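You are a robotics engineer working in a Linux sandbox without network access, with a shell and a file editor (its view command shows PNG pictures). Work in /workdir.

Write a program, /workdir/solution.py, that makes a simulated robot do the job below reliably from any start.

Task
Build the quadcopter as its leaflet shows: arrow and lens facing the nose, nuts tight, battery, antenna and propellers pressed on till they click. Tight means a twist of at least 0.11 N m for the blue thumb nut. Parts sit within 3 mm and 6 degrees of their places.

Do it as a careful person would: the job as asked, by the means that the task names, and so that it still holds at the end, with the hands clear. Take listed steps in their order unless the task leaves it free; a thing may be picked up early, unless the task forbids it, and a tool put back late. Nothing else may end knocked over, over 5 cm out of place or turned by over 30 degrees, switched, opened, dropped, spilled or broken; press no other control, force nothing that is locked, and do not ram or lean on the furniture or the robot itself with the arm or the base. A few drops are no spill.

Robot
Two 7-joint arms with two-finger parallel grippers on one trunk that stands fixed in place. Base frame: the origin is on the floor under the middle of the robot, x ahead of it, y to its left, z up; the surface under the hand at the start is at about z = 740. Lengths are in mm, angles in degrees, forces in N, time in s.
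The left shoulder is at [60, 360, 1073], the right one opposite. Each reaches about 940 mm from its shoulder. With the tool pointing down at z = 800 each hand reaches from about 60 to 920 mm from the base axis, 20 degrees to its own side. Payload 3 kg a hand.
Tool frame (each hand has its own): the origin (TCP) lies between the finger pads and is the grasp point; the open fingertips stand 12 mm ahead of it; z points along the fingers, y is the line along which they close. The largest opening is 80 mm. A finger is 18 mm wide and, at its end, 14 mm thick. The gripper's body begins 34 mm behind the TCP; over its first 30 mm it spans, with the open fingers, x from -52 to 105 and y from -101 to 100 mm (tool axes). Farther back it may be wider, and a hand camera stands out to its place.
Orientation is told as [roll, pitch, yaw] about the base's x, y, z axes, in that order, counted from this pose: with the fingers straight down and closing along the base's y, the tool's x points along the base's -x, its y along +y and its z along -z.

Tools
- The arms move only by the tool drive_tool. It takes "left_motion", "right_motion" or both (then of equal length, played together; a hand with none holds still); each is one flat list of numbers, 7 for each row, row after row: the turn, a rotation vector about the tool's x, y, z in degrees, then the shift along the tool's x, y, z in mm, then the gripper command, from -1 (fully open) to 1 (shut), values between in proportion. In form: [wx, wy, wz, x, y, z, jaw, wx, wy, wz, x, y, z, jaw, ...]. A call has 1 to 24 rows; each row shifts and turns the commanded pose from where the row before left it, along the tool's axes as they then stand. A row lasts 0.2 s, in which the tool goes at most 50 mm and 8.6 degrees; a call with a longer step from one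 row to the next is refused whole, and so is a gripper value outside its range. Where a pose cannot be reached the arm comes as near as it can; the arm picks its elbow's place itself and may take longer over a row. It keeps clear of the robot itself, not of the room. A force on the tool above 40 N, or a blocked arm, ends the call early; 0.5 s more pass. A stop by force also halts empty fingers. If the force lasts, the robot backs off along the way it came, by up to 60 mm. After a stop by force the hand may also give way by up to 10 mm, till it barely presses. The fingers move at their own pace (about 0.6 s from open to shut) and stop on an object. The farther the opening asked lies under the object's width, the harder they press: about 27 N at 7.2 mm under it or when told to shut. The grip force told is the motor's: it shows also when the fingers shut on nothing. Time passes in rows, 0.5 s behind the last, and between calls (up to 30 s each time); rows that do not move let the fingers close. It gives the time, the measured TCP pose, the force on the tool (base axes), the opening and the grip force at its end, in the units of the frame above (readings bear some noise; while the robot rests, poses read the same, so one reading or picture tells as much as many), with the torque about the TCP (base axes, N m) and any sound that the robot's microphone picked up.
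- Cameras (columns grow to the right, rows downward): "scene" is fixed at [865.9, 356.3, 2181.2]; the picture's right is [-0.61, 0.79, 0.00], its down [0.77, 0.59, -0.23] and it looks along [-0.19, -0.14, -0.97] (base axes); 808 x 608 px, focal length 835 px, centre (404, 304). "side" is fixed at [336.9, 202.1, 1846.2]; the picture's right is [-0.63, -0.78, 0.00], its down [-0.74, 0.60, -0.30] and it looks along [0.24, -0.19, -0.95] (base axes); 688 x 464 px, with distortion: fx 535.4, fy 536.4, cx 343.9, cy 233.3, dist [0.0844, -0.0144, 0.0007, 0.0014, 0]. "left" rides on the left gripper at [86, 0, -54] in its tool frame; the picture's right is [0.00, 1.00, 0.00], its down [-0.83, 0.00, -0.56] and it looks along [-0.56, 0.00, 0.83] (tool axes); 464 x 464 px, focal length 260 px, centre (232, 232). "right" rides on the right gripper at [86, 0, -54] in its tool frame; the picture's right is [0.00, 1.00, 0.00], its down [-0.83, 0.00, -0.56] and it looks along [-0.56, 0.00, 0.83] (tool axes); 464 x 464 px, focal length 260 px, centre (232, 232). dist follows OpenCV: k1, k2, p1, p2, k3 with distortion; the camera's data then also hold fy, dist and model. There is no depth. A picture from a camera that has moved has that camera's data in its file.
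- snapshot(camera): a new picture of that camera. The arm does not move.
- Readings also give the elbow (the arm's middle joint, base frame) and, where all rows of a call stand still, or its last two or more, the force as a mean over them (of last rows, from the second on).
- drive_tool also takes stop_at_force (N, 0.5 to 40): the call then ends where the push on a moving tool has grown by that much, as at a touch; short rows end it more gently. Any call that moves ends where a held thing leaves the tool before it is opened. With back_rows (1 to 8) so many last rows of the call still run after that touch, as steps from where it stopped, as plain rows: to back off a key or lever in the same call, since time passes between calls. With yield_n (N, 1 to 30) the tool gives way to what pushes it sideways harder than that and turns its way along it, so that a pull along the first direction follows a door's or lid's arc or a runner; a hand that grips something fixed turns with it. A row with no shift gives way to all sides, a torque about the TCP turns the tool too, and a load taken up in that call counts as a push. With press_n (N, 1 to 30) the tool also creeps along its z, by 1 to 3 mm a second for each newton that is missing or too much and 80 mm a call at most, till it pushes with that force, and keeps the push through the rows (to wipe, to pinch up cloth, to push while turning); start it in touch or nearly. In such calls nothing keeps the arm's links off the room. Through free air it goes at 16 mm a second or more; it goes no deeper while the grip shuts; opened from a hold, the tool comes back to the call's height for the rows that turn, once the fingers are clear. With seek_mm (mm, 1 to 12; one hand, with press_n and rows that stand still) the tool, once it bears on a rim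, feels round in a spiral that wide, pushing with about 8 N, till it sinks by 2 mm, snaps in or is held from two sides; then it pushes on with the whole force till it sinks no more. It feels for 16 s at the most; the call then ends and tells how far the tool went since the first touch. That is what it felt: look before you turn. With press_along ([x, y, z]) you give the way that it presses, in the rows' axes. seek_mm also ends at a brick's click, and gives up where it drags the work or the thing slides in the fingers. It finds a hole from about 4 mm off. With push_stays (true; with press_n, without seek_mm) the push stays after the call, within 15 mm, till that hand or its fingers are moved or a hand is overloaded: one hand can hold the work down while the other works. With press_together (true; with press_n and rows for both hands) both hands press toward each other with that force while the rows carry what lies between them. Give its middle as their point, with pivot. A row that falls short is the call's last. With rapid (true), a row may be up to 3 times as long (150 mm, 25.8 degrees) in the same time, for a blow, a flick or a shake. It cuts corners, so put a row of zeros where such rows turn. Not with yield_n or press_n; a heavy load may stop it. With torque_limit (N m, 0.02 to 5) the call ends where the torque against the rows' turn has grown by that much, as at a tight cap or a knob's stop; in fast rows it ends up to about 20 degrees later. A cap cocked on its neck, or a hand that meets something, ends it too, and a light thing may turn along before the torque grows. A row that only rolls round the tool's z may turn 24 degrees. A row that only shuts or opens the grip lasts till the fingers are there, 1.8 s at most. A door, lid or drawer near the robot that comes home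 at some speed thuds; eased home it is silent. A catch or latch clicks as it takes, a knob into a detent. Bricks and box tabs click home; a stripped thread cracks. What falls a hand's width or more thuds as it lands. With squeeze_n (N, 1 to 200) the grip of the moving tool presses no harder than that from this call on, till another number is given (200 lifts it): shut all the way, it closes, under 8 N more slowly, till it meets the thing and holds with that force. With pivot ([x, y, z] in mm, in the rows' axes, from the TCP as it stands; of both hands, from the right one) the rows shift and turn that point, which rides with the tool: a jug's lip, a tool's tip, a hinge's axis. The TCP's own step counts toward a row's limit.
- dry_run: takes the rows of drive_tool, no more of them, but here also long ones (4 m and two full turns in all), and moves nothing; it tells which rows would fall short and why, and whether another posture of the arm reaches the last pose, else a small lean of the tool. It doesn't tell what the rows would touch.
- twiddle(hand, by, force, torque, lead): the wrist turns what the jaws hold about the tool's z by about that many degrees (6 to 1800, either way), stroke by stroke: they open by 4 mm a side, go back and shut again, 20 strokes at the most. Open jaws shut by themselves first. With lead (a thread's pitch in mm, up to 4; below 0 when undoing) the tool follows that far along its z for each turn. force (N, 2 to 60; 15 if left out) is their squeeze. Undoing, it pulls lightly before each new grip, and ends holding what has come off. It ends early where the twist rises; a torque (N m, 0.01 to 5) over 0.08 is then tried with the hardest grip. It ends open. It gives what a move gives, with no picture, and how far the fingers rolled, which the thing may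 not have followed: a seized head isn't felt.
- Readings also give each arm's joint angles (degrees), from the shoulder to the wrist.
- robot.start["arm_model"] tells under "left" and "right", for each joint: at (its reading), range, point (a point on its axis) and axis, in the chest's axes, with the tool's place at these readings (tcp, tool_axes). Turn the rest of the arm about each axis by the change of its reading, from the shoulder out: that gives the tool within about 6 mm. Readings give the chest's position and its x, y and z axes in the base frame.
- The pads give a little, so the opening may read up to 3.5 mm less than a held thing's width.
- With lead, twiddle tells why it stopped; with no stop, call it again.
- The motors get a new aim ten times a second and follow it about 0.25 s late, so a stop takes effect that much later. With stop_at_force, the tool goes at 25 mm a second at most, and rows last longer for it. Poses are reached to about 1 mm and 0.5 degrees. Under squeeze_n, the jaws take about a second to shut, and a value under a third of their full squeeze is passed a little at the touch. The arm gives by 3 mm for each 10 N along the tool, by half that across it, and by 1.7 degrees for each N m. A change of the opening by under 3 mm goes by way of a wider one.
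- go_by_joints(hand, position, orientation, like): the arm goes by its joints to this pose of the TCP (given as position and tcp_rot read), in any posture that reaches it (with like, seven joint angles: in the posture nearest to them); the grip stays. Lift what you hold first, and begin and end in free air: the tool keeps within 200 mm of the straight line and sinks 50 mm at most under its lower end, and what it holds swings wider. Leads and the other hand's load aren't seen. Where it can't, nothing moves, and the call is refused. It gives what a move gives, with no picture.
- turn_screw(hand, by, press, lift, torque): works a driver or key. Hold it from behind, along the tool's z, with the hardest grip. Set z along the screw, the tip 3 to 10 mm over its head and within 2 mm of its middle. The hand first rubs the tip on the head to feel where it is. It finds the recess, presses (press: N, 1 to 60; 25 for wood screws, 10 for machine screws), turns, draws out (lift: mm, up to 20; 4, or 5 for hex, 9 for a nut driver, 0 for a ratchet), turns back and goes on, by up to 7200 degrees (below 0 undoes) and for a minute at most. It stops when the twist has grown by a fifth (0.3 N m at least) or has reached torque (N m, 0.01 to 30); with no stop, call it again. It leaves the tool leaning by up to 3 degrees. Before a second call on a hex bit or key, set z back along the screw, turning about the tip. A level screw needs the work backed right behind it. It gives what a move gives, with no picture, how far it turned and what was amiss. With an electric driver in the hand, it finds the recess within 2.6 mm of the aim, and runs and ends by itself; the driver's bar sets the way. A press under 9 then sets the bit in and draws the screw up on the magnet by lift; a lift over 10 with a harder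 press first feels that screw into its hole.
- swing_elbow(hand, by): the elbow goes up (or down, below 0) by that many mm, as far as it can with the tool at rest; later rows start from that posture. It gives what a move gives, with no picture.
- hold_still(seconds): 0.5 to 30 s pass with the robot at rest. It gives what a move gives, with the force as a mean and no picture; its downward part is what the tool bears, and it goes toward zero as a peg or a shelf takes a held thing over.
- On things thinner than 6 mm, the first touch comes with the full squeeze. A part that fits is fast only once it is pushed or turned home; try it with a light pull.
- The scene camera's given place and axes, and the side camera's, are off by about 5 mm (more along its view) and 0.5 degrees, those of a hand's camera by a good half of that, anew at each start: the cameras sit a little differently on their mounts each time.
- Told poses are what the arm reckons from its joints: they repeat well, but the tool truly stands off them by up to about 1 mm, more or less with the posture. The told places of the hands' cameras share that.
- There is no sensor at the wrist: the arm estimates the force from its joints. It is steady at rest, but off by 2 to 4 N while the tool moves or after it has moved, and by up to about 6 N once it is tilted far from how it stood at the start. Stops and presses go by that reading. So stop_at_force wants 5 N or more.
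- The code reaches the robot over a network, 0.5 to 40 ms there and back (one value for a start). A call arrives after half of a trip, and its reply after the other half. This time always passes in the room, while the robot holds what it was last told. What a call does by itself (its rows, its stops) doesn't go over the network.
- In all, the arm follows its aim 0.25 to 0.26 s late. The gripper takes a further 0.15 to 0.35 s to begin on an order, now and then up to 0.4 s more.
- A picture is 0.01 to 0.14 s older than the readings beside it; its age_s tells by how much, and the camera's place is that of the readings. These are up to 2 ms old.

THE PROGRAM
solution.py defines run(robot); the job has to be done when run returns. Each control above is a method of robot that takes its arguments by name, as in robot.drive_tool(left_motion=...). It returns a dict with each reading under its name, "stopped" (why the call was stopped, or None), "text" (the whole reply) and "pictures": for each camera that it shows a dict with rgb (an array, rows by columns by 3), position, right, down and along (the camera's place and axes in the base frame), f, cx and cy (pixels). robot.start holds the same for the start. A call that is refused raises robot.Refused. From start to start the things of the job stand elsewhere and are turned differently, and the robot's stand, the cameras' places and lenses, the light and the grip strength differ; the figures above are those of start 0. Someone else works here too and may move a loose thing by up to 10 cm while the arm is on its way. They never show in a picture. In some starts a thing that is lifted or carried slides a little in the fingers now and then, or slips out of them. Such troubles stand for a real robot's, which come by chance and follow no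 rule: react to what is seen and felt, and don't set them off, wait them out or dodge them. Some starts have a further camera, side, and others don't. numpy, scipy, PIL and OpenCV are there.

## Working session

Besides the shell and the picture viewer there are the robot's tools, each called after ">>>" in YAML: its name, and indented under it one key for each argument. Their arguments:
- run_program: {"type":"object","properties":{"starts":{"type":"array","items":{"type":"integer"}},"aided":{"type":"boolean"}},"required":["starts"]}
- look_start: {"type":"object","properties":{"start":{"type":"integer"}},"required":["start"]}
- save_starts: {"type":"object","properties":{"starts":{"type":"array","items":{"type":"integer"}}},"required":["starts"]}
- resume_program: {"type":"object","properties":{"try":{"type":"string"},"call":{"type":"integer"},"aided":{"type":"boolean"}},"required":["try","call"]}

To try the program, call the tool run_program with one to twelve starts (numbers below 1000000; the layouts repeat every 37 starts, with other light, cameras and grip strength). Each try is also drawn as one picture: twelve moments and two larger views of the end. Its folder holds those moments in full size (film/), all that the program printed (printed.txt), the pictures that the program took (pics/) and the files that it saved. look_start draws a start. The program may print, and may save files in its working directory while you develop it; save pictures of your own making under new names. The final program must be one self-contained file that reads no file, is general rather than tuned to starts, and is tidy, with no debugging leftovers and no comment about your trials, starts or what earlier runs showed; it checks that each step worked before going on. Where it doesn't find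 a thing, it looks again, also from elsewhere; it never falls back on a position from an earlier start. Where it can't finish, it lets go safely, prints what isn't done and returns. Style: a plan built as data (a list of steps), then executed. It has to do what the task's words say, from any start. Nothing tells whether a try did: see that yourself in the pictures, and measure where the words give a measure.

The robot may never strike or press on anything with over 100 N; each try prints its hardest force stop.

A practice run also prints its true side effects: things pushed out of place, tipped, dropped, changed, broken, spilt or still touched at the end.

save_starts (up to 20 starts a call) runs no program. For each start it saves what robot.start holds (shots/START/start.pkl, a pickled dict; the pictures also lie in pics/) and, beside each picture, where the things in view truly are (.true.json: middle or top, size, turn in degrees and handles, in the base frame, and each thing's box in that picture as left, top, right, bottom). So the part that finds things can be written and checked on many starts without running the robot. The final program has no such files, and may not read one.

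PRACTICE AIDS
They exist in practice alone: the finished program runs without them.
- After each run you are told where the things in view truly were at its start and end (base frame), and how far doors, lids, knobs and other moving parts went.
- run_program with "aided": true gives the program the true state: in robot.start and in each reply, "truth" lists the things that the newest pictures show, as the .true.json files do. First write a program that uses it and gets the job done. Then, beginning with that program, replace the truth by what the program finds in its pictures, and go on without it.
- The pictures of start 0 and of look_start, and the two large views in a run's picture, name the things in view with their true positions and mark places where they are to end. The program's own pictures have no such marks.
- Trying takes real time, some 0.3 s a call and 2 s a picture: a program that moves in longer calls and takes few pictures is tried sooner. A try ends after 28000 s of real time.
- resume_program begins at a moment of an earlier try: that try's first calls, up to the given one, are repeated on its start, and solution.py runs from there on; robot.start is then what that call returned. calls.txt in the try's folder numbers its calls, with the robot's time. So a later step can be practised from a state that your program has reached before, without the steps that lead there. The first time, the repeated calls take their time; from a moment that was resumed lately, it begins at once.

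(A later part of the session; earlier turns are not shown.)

```bash
cd /workdir && cat src/c_vision.py src/d_search.py
```

```text
# ---------------------------------------------------------------- pictures and the fitting of shapes to them

def told_pose(picture):
    T = np.eye(4)
    T[:3] = np.array([picture[k] for k in ('right', 'down', 'along', 'position')], float).T
    return pose(T[:3, 3], rotvec(T))


class Camera:
    """A hand's camera: its nominal pose on the tool, the error of that, and the gains that undo its colour cast."""

    def __init__(self, nominal):
        self.nominal, self.error, self.gains = nominal, np.eye(4), np.ones(3)


class View:
    """A picture taken with the tool at tcp; `hidden` lists the (shape, pose) of what hides things in it."""

    def __init__(self, picture, camera, tcp, hidden=()):
        self.camera, self.tcp, self.hidden = camera, tcp, list(hidden)
        self.focal = np.array([picture['f'], picture.get('fy', picture['f'])], float)
        self.centre = np.array([picture['cx'], picture['cy']], float) - 0.5
        self.image = np.asarray(picture['rgb'], np.float32)
        self.smooth = cv2.GaussianBlur(self.image, (0, 0), 0.6)
        self.size = np.array(self.image.shape[1::-1])
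        self.tints = None

    def mask(self):
        """1 where the picture is not hidden by the hand or what it holds."""
        mask = np.ones(self.size[::-1], np.uint8)
        for shape, T in self.hidden:
            for corners in shape.corners:
                outline = np.clip(self.project(apply(T, corners)), -2000, 2000).round().astype(np.int32)
                cv2.fillConvexPoly(mask, cv2.convexHull(outline), 0)
        return cv2.erode(mask, np.ones((13, 13), np.uint8), borderValue=0).astype(np.float32)

    def clear(self, points):
        return sample(self.mask, self.project(points))

    @property
    def T(self):
        return self.tcp @ self.camera.nominal @ self.camera.error

    @property
    def eye(self):
        return self.T[:3, 3]

    def project(self, points):
        local = (points - self.eye) @ self.T[:3, :3]
        return local[..., :2] / np.maximum(local[..., 2:], 1e-3) * self.focal + self.centre

    def rays(self, pixels):
        xy = (np.asarray(pixels, float) - self.centre) / self.focal
        return unit(np.concatenate([xy, np.ones_like(xy[..., :1])], -1) @ self.T[:3, :3].T)

    def at_height(self, pixels, z):
        rays = self.rays(pixels)
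        return self.eye + rays * (z - self.eye[2]) / np.minimum(rays[..., 2:], -1e-3)

    def contains(self, pixels, margin=2):
        return ((pixels > margin) & (pixels < self.size - 1 - margin)).all(-1)

    def pixel_size(self, point):
        return max((point - self.eye) @ self.T[:3, 2], 20.0) / self.focal[0]

    def colours(self, pixels):
        return sample(self.smooth, pixels)


def sample(image, pixels):
    """The image's values at fractional pixels, in an array of any shape."""
    maps = np.clip(pixels, -1e4, 1e4).astype(np.float32).reshape(-1, 2)
    count = len(maps)
    maps = np.vstack([maps, np.zeros((1024 - count % 1024, 2), np.float32)]).reshape(-1, 1024, 2)
    values = cv2.remap(image, maps, None, cv2.INTER_LINEAR, borderMode=cv2.BORDER_REPLICATE)
    return values.reshape(-1, *image.shape[2:])[:count].reshape(pixels.shape[:-1] + image.shape[2:])


def trace(things, eye, rays):
    """For the thing that each ray meets first: its distance, its colour without and with glare, and its index."""
    depth = np.full(len(rays), np.inf)
    colour = np.tile(np.array(MAT, float), (len(rays), 2, 1))
    owner = np.full(len(rays), -1)
    for index, (shape, T) in enumerate(things):
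        d, which, normal = shape.cast(apply(inv(T), eye), rays @ T[:3, :3])
        hit = d < depth
        depth[hit], owner[hit] = d[hit], index
        own, up = shape.colours[which[hit]], (normal[hit] @ T[2, :3])[:, None]
        colour[hit, 0] = own * (0.66 + 0.34 * up)
        colour[hit, 1] = colour[hit, 0] + (up > 0.9) * np.minimum(own.max(1, keepdims=True), 100)
    return depth, colour, owner


class Outline:
    """The edge points of a shape at pose T that a view shows, and the colour step expected across each."""

    def __init__(self, shape, T, view, around=(), limit=700):
        self.view = view
        to_eye = unit(apply(inv(T), view.eye) - shape.points)
        left, right = (shape.left * to_eye).sum(1) > 0, (shape.right * to_eye).sum(1) > 0
        crease = (shape.left * shape.right).sum(1) < 0.5
        seen = shape.lengths * np.linalg.norm(np.cross(to_eye, shape.tangents), axis=1)
        seen *= ((left != right) | (left & crease)) & view.contains(view.project(apply(T, shape.points)), 4)
        spacing = max(seen.sum() / (2 * limit), 1.5 * view.pixel_size(T[:3, 3]))
        chosen = np.flatnonzero(np.diff(np.floor(np.r_[0, np.cumsum(seen)] / spacing)))
        offset = apply(T, shape.points[chosen]) - view.eye
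        rays, distance = unit(offset), np.linalg.norm(offset, axis=1)
        side = unit(np.cross(rays, shape.tangents[chosen] @ T[:3, :3].T)) * 0.9 / view.focal[0]
        things = [(shape, T), *around, *view.hidden]
        depth, colour, owner = (a.reshape(3, len(rays), *a.shape[1:]) for a in
                                trace(things, view.eye, unit(np.vstack([rays + side, rays - side, rays]))))
        step = (colour[0] - colour[1]) / (colour[:2].mean((0, 3))[..., None] + 25)
        covered = (depth[2] < distance - 0.4) | ((owner[:2] > 0) & (depth[:2] < distance - 2)).any(0)
        keep = ~covered & (np.linalg.norm(step[:, 0], axis=1) > 0.2)
        self.chosen, self.step = chosen[keep], unit(step[keep])
        self.points = shape.points[self.chosen]
        self.sides = side[keep] @ T[:3, :3]
        self.tangents = shape.tangents[self.chosen]

    def project(self, T):
        """Pixels of the points at pose T, and the unit normals of their edges in the picture."""
        pixels, ahead, aside = (self.view.project(apply(T, self.points + d))
                                for d in (0, 0.1 * self.tangents, 20 * self.sides))
        normals = unit(ahead - pixels)[:, ::-1] * (1, -1)
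        return pixels, normals * np.sign(((aside - pixels) * normals).sum(1))[:, None]

    def match(self, T, reach):
        """Seeks each edge within `reach` pixels across it: gives the pixels found, the normals and weights."""
        pixels, normals = self.project(T)
        offsets = np.arange(-reach - 1.5, reach + 1.6, 0.5)
        line = pixels[:, None] + offsets[None, :, None] * normals[:, None]
        along = (normals[:, ::-1] * (1, -1))[:, None] * 0.8
        colours = sum(self.view.colours(line + k * along) for k in (-1, 0, 1)) / 3
        slope = ((colours[:, 2:] - colours[:, :-2]) @ self.step.transpose(0, 2, 1)).max(2)
        before, here, after = slope[:, :-2], slope[:, 1:-1], slope[:, 2:]
        strength = here / (colours[:, 2:-2].mean(2) + 25)
        rating = np.sqrt(np.clip(strength, 0, 0.4)) * np.exp(-0.5 * (offsets[2:-2] / reach) ** 2)
        best = np.arange(len(pixels)), (rating * (here >= before) * (here > after)).argmax(1)
        before, here, after, strength = before[best], here[best], after[best], strength[best]
        peak = (here >= before) & (here > after)
        shift = offsets[2:-2][best[1]] + 0.25 * peak * (before - after) / np.minimum(before - 2 * here + after, -1e-6)
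        return pixels + shift[:, None] * normals, normals, peak * np.clip((strength - 0.04) / 0.12, 0, 1)

    def equations(self, T, found, tolerance):
        """Weighted misses of the matched edges in pixels, and their slopes for steps of the shape and of the camera."""
        pixels, normals, weights = found
        camera = inv(self.view.T) @ T
        local = apply(camera, self.points)
        miss = ((pixels - self.view.project(apply(T, self.points))) * normals).sum(1)
        slope = normals * self.view.focal / local[:, 2:]
        slope = np.c_[slope, -(slope * local[:, :2]).sum(1) / local[:, 2]]
        own = slope @ camera[:3, :3]
        slopes = np.c_[own, np.radians(np.cross(self.points, own)), -slope, -np.radians(np.cross(local, slope))]
        weights = np.sqrt(weights * min(1, 80 / max(len(miss), 1))) / (1 + (miss / tolerance) ** 2) / 0.45
        return miss * weights, slopes * weights[:, None]

    def support(self, T):
        """For each edge point, how well the picture shows an edge right there, from 0 to 1."""
        pixels, _, weights = self.match(T, 2)
        return weights * np.exp(-0.5 * (np.linalg.norm(pixels - self.project(T)[0], axis=1) / 0.9) ** 4)


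def levelled(T):
    return flat(*T[:2, 3], TABLE, yaw_of(T))


def offset_of(T):
    return np.r_[T[:3, 3], rotvec(T)]


def fit(shape, T, views, slack, around=(), reaches=(6, 4, 2.5, 1.5), limit=700, prior=None):
    """The pose at which the shape's edges lie on those in the views, and the share of its edges that is found.

    `slack` tells how far it may be from the prior pose, along and about its own axes."""
    prior = T if prior is None else prior
    stiffness = 1 / np.array(slack, float)
    drawn = None
    for reach in reaches:
        if drawn is None or np.abs(offset_of(inv(drawn) @ T)).max() > 1.5:
            drawn, outlines = T, [Outline(shape, T, view, around, limit) for view in views]
            outlines = [outline for outline in outlines if len(outline.points) > 5]
        if not outlines:
            return T, 0.0
        matches = [outline.match(T, reach) for outline in outlines]
        for tolerance in (reach, reach / 2, reach / 2):
            misses, slopes = zip(*[o.equations(T, found, tolerance) for o, found in zip(outlines, matches)])
            A = np.vstack([np.vstack(slopes)[:, :6], np.diag(stiffness)])
            b = np.concatenate([*misses, -offset_of(inv(prior) @ T) * stiffness])
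            step = np.linalg.solve(A.T @ A, A.T @ b)
            T = T @ pose(step[:3], step[3:])
    return T, float(np.concatenate([outline.support(T) for outline in outlines]).mean())


def calibrate(shape, T, views, around=()):
    """Fits the pose of a shape that lies on the table together with the error of the camera's mount."""
    stiffness = 1 / np.array([50, 50, 0.02, 0.15, 0.15, 50, 3.5, 3.5, 3.5, 0.4, 0.4, 0.4])
    camera, prior = views[0].camera, levelled(T)
    seen = [fit(shape, T, [view], (5, 5, 3, 0.5, 0.5, 5), around, (12, 9, 6, 4, 2.5, 1.5)) for view in views]
    best = max(score for _, score in seen)
    outlines = [(Outline(shape, own, view, around), own) for (own, score), view in zip(seen, views) if score > 0.7 * best]
    matches = [outline.match(own, 1.5) for outline, own in outlines]
    for tolerance in (20, 10, 5, 2, 1, 0.7, 0.7):
        misses, slopes = zip(*[o.equations(T, found, tolerance) for (o, _), found in zip(outlines, matches)])
        A = np.vstack([*slopes, np.diag(stiffness)])
        b = np.concatenate([*misses, -np.r_[offset_of(inv(prior) @ T), offset_of(camera.error)] * stiffness])
        step = np.linalg.solve(A.T @ A, A.T @ b)
        T, camera.error = T @ pose(step[:3], step[3:6]), camera.error @ pose(step[6:9], step[9:])
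    return T, float(np.concatenate([outline.support(T) for outline, _ in outlines]).mean())


# ---------------------------------------------------------------- searching the table by colour

TINTS = {  # as a camera without colour cast sees them: colour, spread by shade, spread by glare, noise
    'blue mat': (MAT, 0.18, 3, 2.6), 'green mat': ((102, 130, 122), 0.18, 3, 2.6),
    'dark': ((62, 64, 68), 0.3, 22, 5), 'white': ((195, 200, 206), 0.2, 10, 7),
    'red': ((185, 58, 52), 0.2, 25, 9), 'orange': ((211, 120, 61), 0.15, 18, 9), 'yellow': ((190, 165, 80), 0.2, 15, 10),
    'green': ((62, 118, 88), 0.15, 18, 7), 'mint': ((132, 172, 143), 0.15, 12, 6), 'blue': ((62, 105, 175), 0.22, 18, 12),
    'blue in glare': ((130, 190, 245), 0.12, 12, 9)}
TINT_OF = {BLACK: 'dark', CARBON: 'dark', CELL: 'dark', SILVER: 'white', WHITE: 'white', RED: 'red', ORANGE: 'orange',
           YELLOW: 'yellow', GREEN: 'green', MINT: 'mint', BLUE: 'blue'}


def grid(xs, ys, z=0.0):
    return np.stack(np.broadcast_arrays(xs[:, None], ys[None, :], z), -1)


def balance(views):
    """Sets the gains of the views' camera so that the mat before the robot has its own colour."""
    points = grid(np.arange(330.0, 650, 8), np.arange(-250.0, 250, 8), TABLE).reshape(-1, 3)
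    colours = np.vstack([view.colours(view.project(points))[view.clear(points) > 0.5] for view in views])
    views[0].camera.gains = np.array(MAT) / np.median(colours, 0)


def tints(view):
    """For each tint, how likely each pixel of the view has it; 'ground' is either mat."""
    if view.tints is None:
        image = view.smooth * view.camera.gains + 1
        chroma = np.log(image[..., ::2] / image[..., 1:2])
        level = image[..., 1]
        ground = sum(np.linalg.norm(chroma - np.log(np.array(c[::2]) / c[1]), axis=2) < 0.045
                     for c, *_ in (TINTS['blue mat'], TINTS['green mat'])) * (level > 45) * view.mask
        usual = np.median(level[ground > 0]) if ground.sum() > 500 else MAT[1]
        ground = (ground * (np.abs(np.log(level / usual)) < 0.45)).astype(np.float32)
        local = (cv2.blur(level * ground, (91, 91)) + 0.03 * usual) / (cv2.blur(ground, (91, 91)) + 0.03)
        image *= (MAT[1] / local)[..., None]
        likely = {}
        for name, (colour, shade, glare, noise) in TINTS.items():
            root = np.linalg.inv(np.linalg.cholesky(np.outer(colour, colour) * shade ** 2 + glare ** 2 + noise ** 2 * np.eye(3)))
            likely[name] = np.exp(-0.5 * (((image - colour) @ root.T) ** 2).sum(2)) * np.linalg.det(root)
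        total = sum(likely.values()) + 2e-6
        likely['ground'] = likely.pop('blue mat') + likely.pop('green mat')
        likely['blue'] += likely.pop('blue in glare')
        view.tints = {name: (value / total).astype(np.float32) for name, value in likely.items()}
    return view.tints


def from_above(shape, cell, margin=0.0):
    """A grid over the shape, with the height of its top (nan beside it) and the solid that is there."""
    xs, ys = (np.arange(np.floor((shape.low[k] - margin) / cell), (shape.high[k] + margin) / cell + 1) * cell for k in (0, 1))
    points, eye = grid(xs, ys), np.array([0, 0, 1e5])
    rays = unit(points.reshape(-1, 3) - eye)
    depth, which, _ = shape.cast(eye, rays)
    points[..., 2] = np.where(which >= 0, eye[2] + depth * rays[:, 2], np.nan).reshape(points.shape[:2])
    return points, which.reshape(points.shape[:2])


def pattern(shape):
    """What a shape looks like from above: for each tint some points of its top, and a ring of ground round it."""
    points, which = from_above(shape, 1.0, 10)
    names = np.array([TINT_OF.get(tuple(colour), '') for colour in shape.colours] + [''])[which]
    outside = cv2.distanceTransform((which < 0).astype(np.uint8), cv2.DIST_L2, 5)
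    groups = {name: points[cv2.distanceTransform((names == name).astype(np.uint8), cv2.DIST_L2, 5) > 1.9]
              for name in sorted(set(TINT_OF.values()))}
    groups['ground'] = np.nan_to_num(points[np.abs(outside - 6) < 0.6])
    random = np.random.default_rng(0)
    return {name: random.permutation(group)[:int(2 * len(group) ** 0.45)] for name, group in groups.items() if len(group) > 8}


class Mosaic:
    """The tints of several views laid over a patch of the table, at any height."""
    CELL, RIM = 2.5, 64

    def __init__(self, views, low, high):
        self.views, self.layers = views, {}
        self.xs, self.ys = (np.arange(low[k] - self.RIM * self.CELL, high[k] + self.RIM * self.CELL, self.CELL) for k in (0, 1))

    def layer(self, name, z):
        level = 6 * round(z / 6)
        if level not in self.layers:
            points = grid(self.xs, self.ys, TABLE + level)
            sums, weight = dict.fromkeys(tints(self.views[0]), 0.003), 0.01
            for view in self.views:
                pixels = view.project(points).astype(np.float32)
                share = cv2.remap(view.mask, pixels, None, cv2.INTER_LINEAR)
                share *= 1e11 / ((points - view.eye) ** 2).sum(2) ** 2
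                weight = weight + share
                for tint, likely in tints(view).items():
                    sums[tint] = sums[tint] + share * cv2.remap(likely, pixels, None, cv2.INTER_LINEAR)
            self.layers[level] = {tint: total / weight for tint, total in sums.items()}
        return self.layers[level][name]

    def candidates(self, groups, period, count):
        """The poses on the table at which a pattern agrees best with the tints, and how well, from 0 to 1."""
        span = max(np.linalg.norm(points[:, :2], axis=1).max() for points in groups.values())
        yaws = np.linspace(0, period, int(np.radians(period) * max(span / 5, 4)) + 1, endpoint=False)
        rim, size = self.RIM, (len(self.xs) - 2 * self.RIM, len(self.ys) - 2 * self.RIM)
        best, best_yaw = np.full(size, -9, np.float32), np.zeros(size)
        weights = np.array([len(points) for points in groups.values()]) ** 0.5
        ring = (self.layer('ground', 0) + 1 - self.layer(max(groups.keys() - {'ground'}, key=lambda n: len(groups[n])), 6)) / 2
        for yaw in yaws:
            score = np.zeros(size, np.float32)
            for weight, (name, points) in zip(weights / weights.sum(), groups.items()):
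                total = np.zeros(size, np.float32)
                for (i, j), z in zip(np.rint(turned(points[:, :2], yaw) / self.CELL).astype(int) + rim, points[:, 2]):
                    total += (ring if name == 'ground' else self.layer(name, z))[i:i + size[0], j:j + size[1]]
                score += np.float32(weight) * np.log(total / len(points) + 0.03)
            best_yaw[score > best] = yaw
            best = np.maximum(best, score)
        peaks = np.argwhere(best >= cv2.dilate(best, np.ones((7, 7), np.uint8)))
        peaks = peaks[np.argsort(-best[tuple(peaks.T)])[:count]]
        return [(flat(self.xs[i + rim], self.ys[j + rim], TABLE, best_yaw[i, j]), float(np.exp(best[i, j]))) for i, j in peaks]


# ---------------------------------------------------------------- how high things stand on the table

def stereo(a, b):
    """Points on all but the bare mats, from two views of which b lies to the right of a."""
    across = unit(b.eye - a.eye)
    along = unit(a.T[:3, 2] - across * (a.T[:3, 2] @ across))
    pixels = grid(np.arange(float(a.size[1])), np.arange(-96.0, a.size[0]))[..., 1::-1]
    rays = np.dstack([(pixels - a.centre) / a.focal, np.ones(pixels.shape[:2])]) @ np.array([across, np.cross(along, across), along])
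    images = [sample(view.image, view.project(view.eye + 100 * rays)) for view in (a, b)]
    matcher = cv2.StereoSGBM_create(16, 80, 5, P1=300, P2=2400, disp12MaxDiff=1, uniquenessRatio=8, speckleWindowSize=40,
                                    speckleRange=1, mode=cv2.STEREO_SGBM_MODE_HH)
    shift = matcher.compute(*[np.clip(image * 110 / image.mean(), 0, 255).astype(np.uint8) for image in images]) / 16
    grey = cv2.GaussianBlur(images[0].mean(2), (0, 0), 1)
    sure = (shift > 16) & (cv2.blur(np.abs(np.gradient(grey, axis=1)), (3, 3)) > 0.012 * grey.mean())
    points = a.eye + rays[sure] * (a.focal[0] * np.linalg.norm(b.eye - a.eye) / shift[sure])[:, None]
    return points[(a.clear(points) * b.clear(points) > 0.5) & (sample(tints(a)['ground'], a.project(points)) < 0.5)]


class Relief:
    """A map of heights over the table."""
    CELL, LOW, SIZE = 2.5, np.array([100.0, -850.0]), (440, 680)

    def __init__(self, heights=None):
        self.heights = np.zeros(self.SIZE, np.float32) if heights is None else heights.astype(np.float32)

    def cells(self, points):
        return tuple(np.clip(np.rint((points[..., :2] - self.LOW) / self.CELL).astype(int), 0, np.array(self.SIZE) - 1).T)

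    def add(self, points):
        np.maximum.at(self.heights, self.cells(points), points[:, 2] - TABLE)
        return self

    def grown(self, by):
        return Relief(cv2.dilate(self.heights, disc(by)))

    def at(self, points):
        return self.heights[self.cells(points)].T


def disc(radius):
    return cv2.getStructuringElement(cv2.MORPH_ELLIPSE, (2 * int(round(radius / Relief.CELL)) + 1,) * 2)


def furniture(pairs, parts):
    """The relief of all that stands on the table but the parts, whose relief is given."""
    views = [view for pair in pairs for view in pair]
    points = np.vstack([stereo(*pair) for pair in pairs])
    near_parts = parts.grown(14)
    points = points[(points[:, 2] > TABLE + 14) & ((near_parts.at(points) == 0) | (points[:, 2] > TABLE + near_parts.at(points) + 25))]
    bare = [cv2.erode(tints(view)['ground'], np.ones((5, 5), np.uint8)) * view.mask for view in views]
    points = points[sum(sample(image, view.project(points)) for image, view in zip(bare, views)) < 0.9]
    tall = Relief().add(points[cKDTree(points).query(points, 12)[0][:, -1] < 9]).heights
    tall = cv2.morphologyEx(tall, cv2.MORPH_CLOSE, disc(14))
    floor = grid(*[Relief.LOW[k] + Relief.CELL * np.arange(Relief.SIZE[k]) for k in (0, 1)], TABLE)
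    free = sum(sample(tints(view)['ground'] * view.mask, view.project(floor)) for view in views) > 0.9
    covered = cv2.morphologyEx((~free & (parts.grown(5).heights == 0)).astype(np.uint8), cv2.MORPH_OPEN, disc(12))
    count, blobs = cv2.connectedComponents((tall > 0).astype(np.uint8))
    based = np.bincount(blobs.ravel(), cv2.dilate(covered, disc(30)).ravel(), count) > 0.3 * np.bincount(blobs.ravel())
    heights = np.maximum(tall * based[blobs], 20 * covered)
    tents = cv2.morphologyEx(cv2.morphologyEx(covered, cv2.MORPH_CLOSE, disc(18)), cv2.MORPH_OPEN, np.ones((52, 52), np.uint8))
    slope = np.zeros(Relief.SIZE[1])
    for row in np.flatnonzero(floor[:, 0, 0] > 450):
        slope = np.minimum(slope + 1.8 * Relief.CELL, 290) * tents[row]
        heights[row] = np.maximum(heights[row], slope)
    heights[np.flatnonzero(cv2.erode(1 - covered, disc(12)).sum(1) > 60)[-1] + 7:] = 320
    return Relief(heights)
```

```bash
cd /workdir && cat src/e_hand.py src/f_kit.py src/g_bench.py
```

```text
# ---------------------------------------------------------------- a hand with its camera

DOWN = pose(rot=(0, 180, 0))
FINGER = Shape(finger_solids())


class Setback(Exception):
    """A step did not go as planned."""


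def tool(x, y, z, yaw=0.0, pitch=0.0, roll=0.0):
    """A pose of the tool: pointing down and turned by yaw, then leaning about its own y and x."""
    return flat(x, y, z, yaw) @ DOWN @ pose(rot=(0, pitch, 0)) @ pose(rot=(roll, 0, 0))


def backed(T, by):
    return T @ pose((0, 0, -by))


def raised(T, by):
    return shifted(T, (0, 0, by))


class Hand:
    def __init__(self, robot, name):
        self.robot, self.name = robot, name
        model = robot.start['arm_model'][name]
        self.shoulder = np.array(robot.start['chest position']) + model['point'][0]
        self.side = np.sign(self.shoulder[1])
        self.read(robot.start)
        self.aim, self.opening = self.tcp, 80.0
        self.held, self.in_hand, self.grip_width = None, None, 0.0
        self.camera = Camera(inv(self.tcp) @ told_pose(robot.start['pictures'][name]))

    def read(self, reply):
        turn = Rotation.from_euler('xyz', reply[self.name + '_tcp_rot'], degrees=True).as_rotvec(degrees=True)
        self.tcp = pose(reply[self.name + '_position'], turn) @ DOWN
        self.width = reply[self.name + '_gripper_width']
        self.force = np.array(reply[self.name + '_contact_force'], float)
        self.reply = reply

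    def bearing(self, p):
        return np.degrees(np.arctan2(p[1] - self.shoulder[1], p[0] - self.shoulder[0]))

    def spin(self, T):
        """How far the wrist is turned from the middle of its range at pose T."""
        return wrap(yaw_of(T @ DOWN) - self.bearing(T[:3, 3]) + 45 * self.side)

    def stretch(self, T):
        """The least distance from the shoulder to the wrist at pose T."""
        x, y, z = apply(inv(backed(T, 207)), self.shoulder)
        return np.hypot(np.hypot(x, y) - 88, z)

    def reaches(self, T):
        return abs(self.spin(T)) < 150 and self.stretch(T) < 700

    def path(self, a, b, step=45.0):
        """Poses on the way from a to b, turning the way round that the wrist allows."""
        yaws = [self.spin(T) + self.bearing(T[:3, 3]) - 45 * self.side for T in (a, b)]
        leans = [rotvec(flat(0, 0, 0, -yaw) @ T @ DOWN) for yaw, T in zip(yaws, (a, b))]
        turn = abs(yaws[1] - yaws[0]) + np.linalg.norm(leans[1] - leans[0])
        n = int(np.ceil(max(np.linalg.norm(b[:3, 3] - a[:3, 3]) / step, turn / 8.2, 1)))
        return [flat(*(a[:3, 3] + s * (b[:3, 3] - a[:3, 3])), yaws[0] + s * (yaws[1] - yaws[0]))
                @ pose(rot=leans[0] + s * (leans[1] - leans[0])) @ DOWN for s in np.arange(1, n + 1) / n]

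    def rows(self, poses):
        steps = [inv(a) @ b for a, b in zip([self.aim] + poses, poses)]
        return [float(v) for step in steps for v in (*rotvec(step), *step[:3, 3], 1 - self.opening / 40)]

    def drive(self, poses, **options):
        """Runs through the poses; gives False where the robot stopped before the last."""
        for first in range(0, len(poses), 24):
            batch = poses[first:first + 24]
            self.read(self.robot.drive_tool(**{self.name + '_motion': self.rows(batch)}, **options))
            if "on the row's line" in self.reply['text']:
                way = unit(batch[-1][:3, 3] - self.aim[:3, 3])
                self.aim = min(batch, key=lambda T: np.linalg.norm(T[:3, 3] - self.tcp[:3, 3]))
                self.aim = shifted(self.aim, way * (way @ (self.tcp - self.aim)[:3, 3]))
                return False
            if self.reply['stopped'] or 'is now the measured' in self.reply['text']:
                self.aim = self.tcp
                return False
            self.aim = batch[-1]
        return True

    def poses(self, goals, step=45.0):
        return [T for a, b in zip([self.aim, *goals], goals) for T in self.path(a, b, step)]

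    def go(self, *goals, step=45.0, still=1, **options):
        poses = self.poses(goals, step)
        return self.drive(poses + poses[-1:] * still, **options)

    def set_jaws(self, opening, **options):
        self.opening = float(np.clip(opening, 0, 80))
        self.drive([self.aim] * 3, **options)

    def look(self):
        picture = self.robot.snapshot(camera=self.name)['pictures'][self.name]
        fingers = [(FINGER, self.tcp @ flat(0, 0, 0, a) @ pose((0, self.width / 2, 0))) for a in (0, 180)]
        return View(picture, self.camera, self.tcp, fingers)


def box_points(xs, ys, z, spacing):
    sides = [np.linspace(a, b, int(np.ceil((b - a) / spacing)) + 1) for a, b in (xs, ys)]
    return grid(*sides, z).reshape(-1, 3)


FINGER_POINTS = np.vstack([box_points((-5.5, 5.5), (0, 14), 12.5, 4), box_points((-9, 9), (0, 14), 9, 4.5),
                           box_points((-10, 10), (19, 19), -9, 4), box_points((-11, 11), (26, 26), -20, 4)])
BODY_POINTS = np.vstack([box_points((-20, 20), (-101, 101), -35, 9), box_points((-52, -27), (-16, 16), -47, 9),
                         box_points((74, 110), (-13, 13), -51, 9), box_points((28, 74), (0, 0), -72, 9),
                         box_points((-32, 32), (-103, 103), -62, 16), box_points((-32, 32), (-103, 103), -100, 32),
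                         *[np.c_[circle(r), np.full(20, z)] for r, z in ((50, -110), (58, -160), (64, -220), (64, -280))]])


def finger_points(opening):
    one = FINGER_POINTS + (0, opening / 2, 0)
    return np.vstack([one, one * (1, -1, 1)])


# ---------------------------------------------------------------- the kinds of parts and the plan

class Kind:
    """A kind of part. It looks the same after a turn by `period`; a grip is (x, y, z, yaw, width).

    It is put on with one of its `grips`; the `spare` ones only serve to fetch it from an awkward place."""

    def __init__(self, name, count, solids, period, grips, spare, entry=0.0, holes=((0, 0),)):
        self.name, self.count, self.solids, self.period, self.entry = name, count, solids, period, entry
        self.grips, self.spare, self.holes = grips, spare, np.c_[np.array(holes), np.zeros(len(holes))]
        self.shape = Shape(solids)
        self.pattern = pattern(self.shape)
        top = from_above(self.shape, 1.5)[0]
        self.top = top[np.isfinite(top[..., 2])]
        self.radius = np.linalg.norm(self.top[:, :2], axis=1).max()
        self.twins = [flat(0, 0, 0, yaw) for yaw in range(0, 360, period)]


def all_round(x, z, width):
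    return [(x, 0, z, yaw, width) for yaw in range(0, 180, 30)]


ROUND = 20
ARM_GRIPS = [(-5, 0, 14.3, 0, 14.5)], [(-48, 0, 14.3, 0, 16), (-28, 0, 14.3, 0, 16), *all_round(MOTOR, 26, 28)]
PROPELLER_GRIPS = [(0, 0, 13.8, 0, 15.8)], [g for s in BOTH for g in ((0, 0, 13.8, s * 15, 17), (s * 29, 0, 13.8, 0, 16))]
KINDS = {kind.name: kind for kind in (
    Kind('frame', 1, frame_solids(), 360, [(POCKET, 0, 17.5, 0, 28.5)], all_round(STUD, 30, 5) + all_round(-STUD, 30, 5)),
    Kind('red arm', 2, arm_solids(RED), 360, *ARM_GRIPS, 8, [(22 - ARM, 0), (46 - ARM, 0)]),
    Kind('silver arm', 2, arm_solids(SILVER), 360, *ARM_GRIPS, 8, [(22 - ARM, 0), (46 - ARM, 0)]),
    Kind('canopy', 1, canopy_solids(), 180, [(0, 0, 14.5, 0, 44)],
         [(46, 0, 14.5, 0, 26), (-46, 0, 14.5, 0, 26), (0, 0, 28, 90, 65)], 32, [(STUD, 0), (-STUD, 0)]),
    Kind('power board', 1, board_solids(), 180, [(0, 0, 14, 0, 52.8)],
         [(42, 0, 14, 0, 24.8), (-42, 0, 14, 0, 24.8), (0, 12, 21.5, 90, 27.2), (0, -12, 21.5, 90, 27.2)], 40, [(STUD, 0), (-STUD, 0)]),
    Kind('battery', 1, battery_solids(), 180, [(0, 0, 19.5, 0, 30)], [(0, 0, 16, 90, 58)], 5, rect(58, 30)),
    Kind('orange propeller', 2, propeller_solids(ORANGE, 1), 180, *PROPELLER_GRIPS, 9),
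    Kind('green propeller', 2, propeller_solids(MINT, -1), 180, *PROPELLER_GRIPS, 9),
    Kind('flight controller', 1, controller_solids(), 360, [(0, 0, 14, 0, 34.3)], [(0, 0, 14, 90, 34.3)], 9, rect(24, 24)),
    Kind('antenna', 1, antenna_solids(), ROUND, [(0, 0, 25, 0, 11.8)], [(0, 0, 48, 0, 15.7)], 8.5),
    Kind('nut', 2, nut_solids(), ROUND, [(0, 0, 18.5, 0, 18.3)], [(0, 0, 14, 0, 18.3)], 17),
    Kind('camera', 1, camera_solids(), 360, [(0, 0, 23, 0, 21.7)], [(3.7, 0, 24, 90, 29)], 8.5, rect(22, 22)))}

Step = collections.namedtuple('Step', 'name kind base seat finish')
CORNERS = (('front right', 'red', 'orange', -45), ('front left', 'silver', 'green', 45),
           ('rear left', 'red', 'orange', 135), ('rear right', 'silver', 'green', -135))


def make_plan():
    """The leaflet's steps: each puts a part of some kind at a seat on an earlier step's part."""
    return [
        *[Step(f'{corner} arm', f'{motor} arm', 'frame', flat(0, 0, 0, yaw) @ flat(ARM, 0, 0), 'lay')
          for corner, motor, _, yaw in CORNERS],
        Step('power board', 'power board', 'frame', flat(0, 0, 12), 'lay'),
        Step('flight controller', 'flight controller', 'power board', flat(0, 0, 8), 'lay'),
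        Step('camera', 'camera', 'frame', flat(POCKET, 0, 3.7), 'lay'),
        Step('canopy', 'canopy', 'frame', flat(0, 0, 20), 'lay'),
        Step('front nut', 'nut', 'frame', flat(STUD, 0, 34.9), 'screw'),
        Step('rear nut', 'nut', 'frame', flat(-STUD, 0, 34.9), 'screw'),
        Step('battery', 'battery', 'canopy', flat(0, 0, 14.9), 'click'),
        Step('antenna', 'antenna', 'frame', flat(POST, 0, 11.8), 'click'),
        *[Step(f'{corner} propeller', f'{blade} propeller', f'{corner} arm', flat(MOTOR, 0, 32, 90), 'click')
          for corner, _, blade, _ in CORNERS]]


class Part:
    def __init__(self, kind, T):
        self.kind, self.T = kind, T

    @property
    def thing(self):
        return self.kind.shape, self.T


def whole_drone():
    """The finished drone as one kind, in the frame's axes."""
    placed = {'frame': Part(KINDS['frame'], np.eye(4))}
    for step in make_plan():
        placed[step.name] = Part(KINDS[step.kind], placed[step.base].T @ step.seat)
    return merged(placed.values(), np.eye(4))


def merged(parts, T):
    """The parts as one kind, in the axes of pose T."""
    solids = [(apply(inv(T) @ part.T, points), colour) for part in parts for points, colour in part.kind.solids]
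    return Kind('drone', 1, solids, 360, [], [])


DRONE = whole_drone()


# ---------------------------------------------------------------- what is known of the bench

ON_TABLE = (6, 6, 0.3, 0.3, 0.3, 15)
TABLE_TOP = (230, -660), (1040, 660)


class Room:
    """Tells how deep a hand, and what it holds, would come into a relief."""

    def __init__(self, furniture, parts):
        loose = Relief()
        for part in parts:
            loose.add(apply(part.T, part.kind.top))
        self.near, self.far, self.wide = (Relief(np.maximum(furniture.grown(a).heights, loose.grown(b).heights))
                                          for a, b in ((5, 2.5), (10, 5), (25, 12)))

    def depth(self, poses, opening, load=np.zeros((0, 3)), wide=False):
        """For each pose; `load` are points in the tool's axes. With `wide`, a good way round things is asked for."""
        poses = np.array(poses)
        depths = []
        for points, relief, gap in ((np.vstack([finger_points(opening), load]), self.near, 0), (BODY_POINTS, self.far, 3)):
            points = points @ poses[:, :3, :3].transpose(0, 2, 1) + poses[:, None, :3, 3]
            heights = (self.wide if wide else relief).at(points)
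            depths.append((heights + (heights > 0) * (gap + 10 * wide) + TABLE - points[..., 2]).max(1))
        return np.maximum(np.max(depths, 0), 0)


class Bench:
    """The furniture, the loose parts, and the parts of the drone under the names of their steps."""

    def __init__(self):
        self.furniture, self.loose, self.built = Relief(), [], {}

    def parts(self, but=None):
        return [part for part in (*self.loose, *self.built.values()) if part is not but]

    def room(self, but=None):
        return Room(self.furniture, self.parts(but))

    def around(self, part):
        return [other.thing for other in self.parts(part)
                if np.linalg.norm((other.T - part.T)[:2, 3]) < other.kind.radius + part.kind.radius + 30]

    def drone(self):
        """The built parts as one kind, in the frame's axes."""
        return merged(self.built.values(), self.built['frame'].T)

    def move_drone(self, T):
        change = T @ inv(self.built['frame'].T)
        for part in self.built.values():
            part.T = change @ part.T


def best_views(views, point, count=4):
    """The nearest views that show the point, from places well apart."""
    chosen = []
    for view in sorted(views, key=lambda view: np.linalg.norm(view.eye - point)):
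        if view.clear(point[None])[0] > 0.5 and (len(views) <= count or all(np.linalg.norm(view.eye - v.eye) > 60 for v in chosen)):
            chosen.append(view)
    return chosen[:count]


def search(kind, mosaic, taken=()):
    """The places where the mosaic's views show a part of this kind apart from the taken parts: (score, pose), best first."""
    occupied = Relief()
    for part in taken:
        occupied.add(apply(part.T, part.kind.top))
    turns = {'camera': range(0, 360, 45), 'flight controller': range(0, 360, 90)}.get(kind.name, (0,))
    found = []
    for T, agreement in mosaic.candidates(kind.pattern, kind.period, 20 if kind.name == 'camera' else kind.count + 6):
        views = best_views(mosaic.views, T[:3, 3])
        if views and agreement > 0.4 and (occupied.at(apply(T, kind.top)) > 0).mean() < 0.3:
            reach = max(3, 4 / views[0].pixel_size(T[:3, 3]))
            T, support = max((fit(kind.shape, T @ flat(0, 0, 0, turn), views, ON_TABLE, (), (reach, reach / 1.5, 2, 1.5), 150)
                              for turn in turns), key=lambda result: result[1])
            found.append((support * agreement ** 0.5, levelled(T)))
    kept = []
    for score, T in sorted(found, key=lambda result: -result[0]):
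        if (occupied.at(apply(T, kind.top)) > 0).mean() < 0.3:
            occupied.add(apply(T, kind.top))
            kept.append((score, T))
    return kept
```

```bash
cd /workdir && cat src/h_moves.py
```

```text
# ---------------------------------------------------------------- finding, taking and setting down parts

Grasp = collections.namedtuple('Grasp', 'hand on_part width opening cost')


def together(hands, goals):
    """Moves both hands at once."""
    paths = [hand.poses([goal]) for hand, goal in zip(hands, goals)]
    count = max(map(len, paths)) + 2
    paths = [path + path[-1:] * (count - len(path)) for path in paths]
    for first in range(0, count, 24):
        reply = hands[0].robot.drive_tool(**{hand.name + '_motion': hand.rows(path[first:first + 24])
                                             for hand, path in zip(hands, paths)})
        for hand, path in zip(hands, paths):
            hand.read(reply)
            hand.aim = hand.tcp if reply['stopped'] or 'is now the measured' in reply['text'] else path[first:first + 24][-1]
        if reply['stopped']:
            return


def tool_poses(kind, grips, leans):
    """The tool's poses on a part for these grips and leans, with the part's width there."""
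    turns = range(0, 360, ROUND if kind.period == ROUND else 180)
    for (x, y, z, yaw, width), turn, (pitch, roll) in itertools.product(grips, turns, leans):
        T = backed(tool(x, y, z - 8, yaw + turn, pitch, roll), 8)
        lowest = apply(T, finger_points(width + 10))[:, 2].min()
        yield raised(T, z - 12.5 - lowest), width, abs(pitch) + 4 * abs(roll)


class Handler:
    """Both hands at the bench; one works while the other is parked."""

    def __init__(self, robot):
        self.hands = [Hand(robot, 'left'), Hand(robot, 'right')]
        self.bench = Bench()
        self.site = None

    # ---- moving about

    def travel(self, hand, goal, lowest=100):
        """Takes the hand to the goal on the lowest way that is clear."""
        for other in self.hands:
            if other is not hand:
                self.park(other)
        self.follow(hand, goal, lowest)

    def park(self, hand):
        goal = tool(310, 430 * hand.side, TABLE + 320)
        if np.linalg.norm((goal - hand.tcp)[:3, 3]) > 20:
            self.follow(hand, goal, 160)

    def follow(self, hand, goal, lowest):
        room = self.bench.room(hand.held)
        load = apply(hand.in_hand, hand.held.kind.shape.points[::6]) if hand.held else np.zeros((0, 3))
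        opening = max(hand.width, hand.opening)
        best = None
        for detour, height in itertools.product((0, 120, 240), (40, 70, 100, 130, 170, 220, 280, 340)):
            ends = [backed(T, max(TABLE + max(height, lowest) - T[2, 3], 0) / -T[2, 2]) for T in (hand.aim, goal)]
            inner = [shifted(T, detour * unit(np.array([420 - T[0, 3], 100 * hand.side - T[1, 3], 0]))) if T[0, 3] > 520 else T
                     for T in ends]
            corners = [ends[0], *inner, ends[1], goal]
            poses = hand.poses(corners, 12)
            across = [T for T in poses if min(np.linalg.norm((T - end)[:2, 3]) for end in ends) > 30
                      and T[2, 3] > min(end[2, 3] for end in ends) - 1] or poses[-1:]
            depth = room.depth(poses, opening, load)
            depth = max(depth.max() - max(depth[0], depth[-1]), 0)
            cost = (20 * depth + room.depth(across, opening, load, wide=True).max() + (height + detour) / 30
                    + 2 * max(max(map(hand.stretch, poses)) - 700, 0))
            if best is None or cost < best[0]:
                best = cost, depth, corners
        _, depth, corners = best
        corners = [T for T, before in zip(corners, [hand.aim] + corners) if not np.allclose(T, before)] or [goal]
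        done = hand.go(*corners, still=2, **({'stop_at_force': 10} if depth > 2 else {}))
        if not done and np.linalg.norm((goal - hand.tcp)[:3, 3]) > 8:
            raise Setback(f'the {hand.name} hand was stopped on its way: {hand.reply["stopped"]}')

    # ---- looking

    def survey(self):
        """Pairs of views of the whole table from both hands."""
        for hand in self.hands:
            hand.opening = 80.0
        together(self.hands, [raised(hand.aim, max(TABLE + 345 - hand.aim[2, 3], 0)) for hand in self.hands])
        pairs = []
        for x, pitch, ys in ((420, 20, (420, -140)), (420, 20, (140, -420)), (625, 10, (140, -420)), (625, 10, (420, -140))):
            views = []
            for aside in (-25, 25):
                together(self.hands, [tool(x, y + aside, TABLE + 420, 0, pitch) @ inv(pose(hand.camera.nominal[:3, 3]))
                                      for hand, y in zip(self.hands, ys)])
                views.append([hand.look() for hand in self.hands])
            pairs += zip(*views)
        return pairs

    def calibrate(self, hand, part):
        """Finds the error of the hand camera's mount from views of a large part with the wrist turned three ways."""
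        room, views = self.bench.room(), []
        inwards = unit((hand.shoulder - part.T[:3, 3]) * (1, 1, 0))
        for turn, height in ((75, 95), (0, 150), (-75, 95)):
            places = [shifted(tool(*part.T[:2, 3], TABLE + height, hand.bearing(part.T[:3, 3]) + turn * hand.side),
                              back * (inwards + (0, 0, 0.3))) for back in range(0, 300, 20)]
            self.travel(hand, next(T for T in places if hand.reaches(T) and room.depth([T], 80, wide=True)[0] == 0))
            views.append(hand.look())
        self.find_near(part, views)
        return calibrate(part.kind.shape, part.T, views)

    def explore(self):
        """Finds the furniture and all parts, and calibrates the cameras."""
        pairs = self.survey()
        views = [view for pair in pairs for view in pair]
        for hand in self.hands:
            balance([view for view in views if view.camera is hand.camera])
        found = search(KINDS['frame'], Mosaic(views, *TABLE_TOP))
        if not found:
            raise Setback('the frame is not to be seen')
        frame = Part(KINDS['frame'], found[0][1])
        self.bench.loose = [frame]
        self.bench.furniture = furniture(pairs, Relief().add(apply(frame.T, frame.kind.top)))
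        for hand in self.hands[::-1]:
            frame.T, support = self.calibrate(hand, frame)
            if support < 0.4:
                hand.camera.error = np.eye(4)
                raise Setback(f'the {hand.name} camera could not be calibrated')
        self.bench.loose = []
        self.take_stock(pairs)

    def take_stock(self, pairs):
        """Finds the loose parts and the furniture in a survey's views."""
        bench = self.bench
        mosaic = Mosaic([view for pair in pairs for view in pair], *TABLE_TOP)
        bench.loose = []
        for kind in KINDS.values():
            wanted = kind.count - sum(part.kind is kind for part in bench.built.values())
            if wanted:
                bench.loose += [Part(kind, T) for score, T in search(kind, mosaic, bench.parts())[:wanted] if score > 0.36]
        tops = Relief()
        for part in bench.parts():
            tops.add(apply(part.T, part.kind.top))
        bench.furniture = furniture(pairs, tops)

    def find_near(self, part, views, reach=125):
        """Searches the views for a part round its last known place; tells whether it was found."""
        mosaic = Mosaic(views, part.T[:2, 3] - reach, part.T[:2, 3] + reach)
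        others = [other for other in self.bench.parts(part) if other.kind is part.kind or other in self.bench.built.values()]
        found = search(part.kind, mosaic, others)
        if found and found[0][0] > 0.42:
            part.T = min((found[0][1] @ twin for twin in part.kind.twins), key=lambda T: abs(yaw_of(inv(part.T) @ T)))
            return True
        return False

    def sight(self, part, views):
        """Refines a loose part's pose from close views; tells whether it lies where it was thought to."""
        slack = (6, 6, 0.7 if len(views) > 1 else 0.2, 0.3, 0.3, 10)
        T, support = fit(part.kind.shape, part.T, views, slack, self.bench.around(part), prior=levelled(part.T))
        last = Outline(part.kind.shape, T, views[-1], self.bench.around(part)).support(T)
        note('sight', part.kind.name, offset_of(inv(part.T) @ T), support, last.mean())
        if len(last) < 10 or min(support, last.mean()) < 0.45:
            return False
        part.T = T
        return True

    def seek(self, hand, part, view):
        """Looks for a part that is not where it was, from above and then from farther off."""
        views = [view]
        for height, turn in ((190, 0), (230, 60), (230, -60)):
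            place = self.lookout(hand, part.T[:3, 3], height, turn)
            self.travel(hand, place)
            views.append(hand.look())
            if self.find_near(part, views[1:]):
                return
        self.bench.loose.remove(part)

    def lookout(self, hand, point, height, turn):
        """A clear pose within reach from which the hand's camera sees the surroundings of the point."""
        room = self.bench.room(hand.held)
        yaw = hand.bearing(point) + turn
        inwards = unit((hand.shoulder - point) * (1, 1, 0))
        above = flat(*point[:2], TABLE + height, yaw) @ pose((30, 0, 0)) @ DOWN
        places = [shifted(above, back * (inwards + (0, 0, 0.6))) for back in range(0, 300, 20)]
        return next((T for T in places if hand.reaches(T) and room.depth([T], 80, wide=True)[0] == 0), places[-1])

    # ---- choosing a grasp

    def grasps(self, part, T, goals=None, room=None):
        """The ways to take the part from pose T, best first: upright ones that reach a goal too, or without goals, any."""
        kind, room, found = part.kind, room or self.bench.room(part), []
        leans = [(0, 0)] if goals else itertools.product((0, 10, -10, 20, -20, 30, -30, 40, -40), (0, 7, -7))
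        for on_part, width, lean in tool_poses(kind, kind.grips + ([] if goals else kind.spare), leans):
            G = T @ on_part
            hands = [hand for hand in self.hands if hand.reaches(G) and hand.reaches(backed(G, 100))
                     and (not goals or any(hand.reaches(goal @ on_part) for goal in goals))]
            for hand in hands:
                for spare in (14, 8):
                    way = [backed(G, by) for by in (0, 30, 60, 100)]
                    opening = min(width + spare, 80)
                    cost = (10 * room.depth(way, opening).max() + min(room.depth(way, opening, wide=True).max(), 40) / 10
                            + lean / 8 + (14 - spare) / 3 + 3 * (width != kind.grips[0][4]) + abs(hand.spin(G)) / 150
                            + max(hand.stretch(G) - 600, 0) / 50 + max(-hand.side * G[1, 3], 0) / 50)
                    found.append(Grasp(hand, on_part, width, opening, cost))
        return sorted(found, key=lambda grasp: grasp.cost)

    # ---- taking and setting down

    def take(self, part, grasp):
        hand, on_part = grasp.hand, grasp.on_part
        hand.opening, planned, views = grasp.opening, part.T, []
        for distance in (100, 40):
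            if views:
                hand.go(backed(part.T @ on_part, distance), step=20)
            else:
                self.travel(hand, backed(part.T @ on_part, distance))
            views.append(hand.look())
            if not self.sight(part, views):
                self.seek(hand, part, views[-1])
                raise Setback(f'the {part.kind.name} is not where it was')
            if np.abs(offset_of(inv(planned) @ part.T)).max() > 7:
                raise Setback(f'the {part.kind.name} has moved')
        G = shifted(part.T @ on_part, (hand.aim - hand.tcp)[:3, 3] * (1, 1, 0))
        hand.go(backed(G, 8), step=8, still=0, stop_at_force=7) and hand.go(G, step=2.5, stop_at_force=7)
        note('down', offset_of(inv(part.T @ on_part) @ hand.tcp), hand.force, hand.reply['stopped'])
        if apply(inv(G), hand.tcp[:3, 3])[2] < -2.5:
            hand.go(backed(G, 60), step=15)
            raise Setback(f'a finger came down on something beside the {part.kind.name}')
        hand.set_jaws(0)
        note('shut', hand.width, grasp.width, hand.force)
        if not grasp.width - 4.5 < hand.width < grasp.width + 3:
            hand.set_jaws(grasp.opening)
            hand.go(backed(G, 60), step=15)
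            raise Setback(f'the fingers missed the {part.kind.name}')
        axes = inv(part.T) @ hand.tcp
        centred = shifted(part.T, -hand.tcp[:3, 1] * (axes[:3, 1] @ (on_part - axes)[:3, 3]))
        T, support = fit(part.kind.shape, centred, [hand.look()], (1.5, 1.5, 0.15, 0.7, 0.7, 3), self.bench.around(part))
        note('held', offset_of(inv(centred) @ T), support, offset_of(inv(T) @ hand.tcp @ DOWN))
        part.T = T if support > 0.35 else centred
        hand.held, hand.in_hand, hand.grip_width = part, inv(hand.tcp) @ part.T, hand.width
        hand.go(raised(hand.aim, 12), step=6, still=0)

    def check_load(self, hand, view):
        """Follows the held part's pose in the fingers, and hides it in the view."""
        part = hand.held
        if hand.width < hand.grip_width - 4:
            raise Setback(f'the {part.kind.name} slipped out')
        expected = hand.tcp @ hand.in_hand
        T, support = fit(part.kind.shape, expected, [view], (1, 0.5, 0.05, 0.5, 0.5, 1), reaches=(4, 2.5, 1.5))
        change = offset_of(inv(expected) @ T)
        note('load', change, support)
        if support < 0.4 or np.abs(change[:3]).max() > 0.5 or np.abs(change[3:]).max() > 1:
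            T, support = max((fit(part.kind.shape, expected @ pose((x, 0, z), (0, pitch, 0)), [view], (4, 1, 4, 2, 8, 3),
                                  reaches=(10, 6, 4, 2.5, 1.5), prior=expected)
                              for x, z, pitch in ((0, 0, 0), (0, -4, 0), (4, 0, 0), (-4, 0, 0), (0, 0, 8), (0, 0, -8))),
                             key=lambda result: result[1])
            note('slid', offset_of(inv(expected) @ T), support)
        if support > 0.35:
            hand.in_hand = inv(hand.tcp) @ T
        part.T = hand.tcp @ hand.in_hand
        view.hidden.append(part.thing)

    def let_go(self, hand, rise=45):
        part, hand.held = hand.held, None
        part.T = hand.tcp @ hand.in_hand
        hand.set_jaws(hand.grip_width + 9)
        hand.go(backed(hand.aim, 15), step=5, still=0)
        hand.go(backed(hand.aim, rise - 15), step=15)
        return part

    def set_down(self, hand, T):
        """Lays the held part on the table at pose T."""
        self.travel(hand, raised(T @ inv(hand.in_hand), 22), 40)
        self.check_load(hand, hand.look())
        G = T @ inv(hand.in_hand)
        hand.go(raised(G, 6), step=8, still=0, stop_at_force=7) and hand.go(raised(G, -1.3), step=1.2, stop_at_force=6)
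        part = self.let_go(hand, 70)
        part.T = levelled(part.T)
        view = hand.look()
        if not self.sight(part, [view]):
            self.seek(hand, part, view)
            raise Setback(f'the {part.kind.name} did not stay where it was laid')

    def free_place(self, part, grasp, goals=None):
        """A pose on the table, clear of all else and of the drone's site, at which the part is easy to take again."""
        bench, hand, room = self.bench, grasp.hand, self.bench.room(part)
        taken = Relief(room.near.heights).add(apply(self.site, DRONE.top)).heights > 0
        space = Relief(cv2.distanceTransform((~taken).astype(np.uint8), cv2.DIST_L2, 5) * Relief.CELL)
        options = []
        for x, y, yaw in itertools.product(range(280, 720, 20), range(-440, 441, 20), range(0, 360, 30)):
            options.append((x, y, yaw))
        options = np.array(options, float)
        points = part.kind.top[::len(part.kind.top) // 40]
        clearance = np.zeros(len(options))
        for yaw in range(0, 360, 30):
            rows = options[:, 2] == yaw
            clearance[rows] = space.at(options[rows, None, :2] + turned(points[:, :2], yaw)).min(1)
        costs = (np.maximum(60 - clearance, 0) / 5 + np.linalg.norm(options[:, :2] - part.T[:2, 3], axis=1) / 200
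                 + np.linalg.norm(options[:, :2] - self.site[:2, 3], axis=1) / 150
                 + np.abs(wrap(options[:, 2] - yaw_of(part.T))) / 180 + 1e3 * (clearance < 8))
        best = None
        for index in np.argsort(costs)[:400]:
            if best and costs[index] > best[0]:
                break
            T = flat(*options[index, :2], TABLE, options[index, 2])
            G = T @ grasp.on_part
            if hand.reaches(G) and hand.reaches(backed(G, 70)):
                again = self.grasps(part, T, goals or [T], room)
                cost = costs[index] + 10 * room.depth([G, backed(G, 40)], grasp.width + 9).max() + (again[0].cost if again else 99) / 3
                if best is None or cost < best[0]:
                    best = cost, T
        if best is None:
            raise Setback(f'no free place for the {part.kind.name}')
        return best[1]

    def shift(self, part, goals=None):
        """Moves a part, taken in whatever way is possible, to a free place."""
        options = self.grasps(part, part.T)
        if not options:
            raise Setback(f'the {part.kind.name} is out of reach')
        grasp = options[0]
        note('shift', part.kind.name, grasp.hand.name, offset_of(grasp.on_part @ DOWN), grasp.cost)
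        place = self.free_place(part, grasp, goals)
        self.take(part, grasp)
        self.set_down(grasp.hand, place)
```

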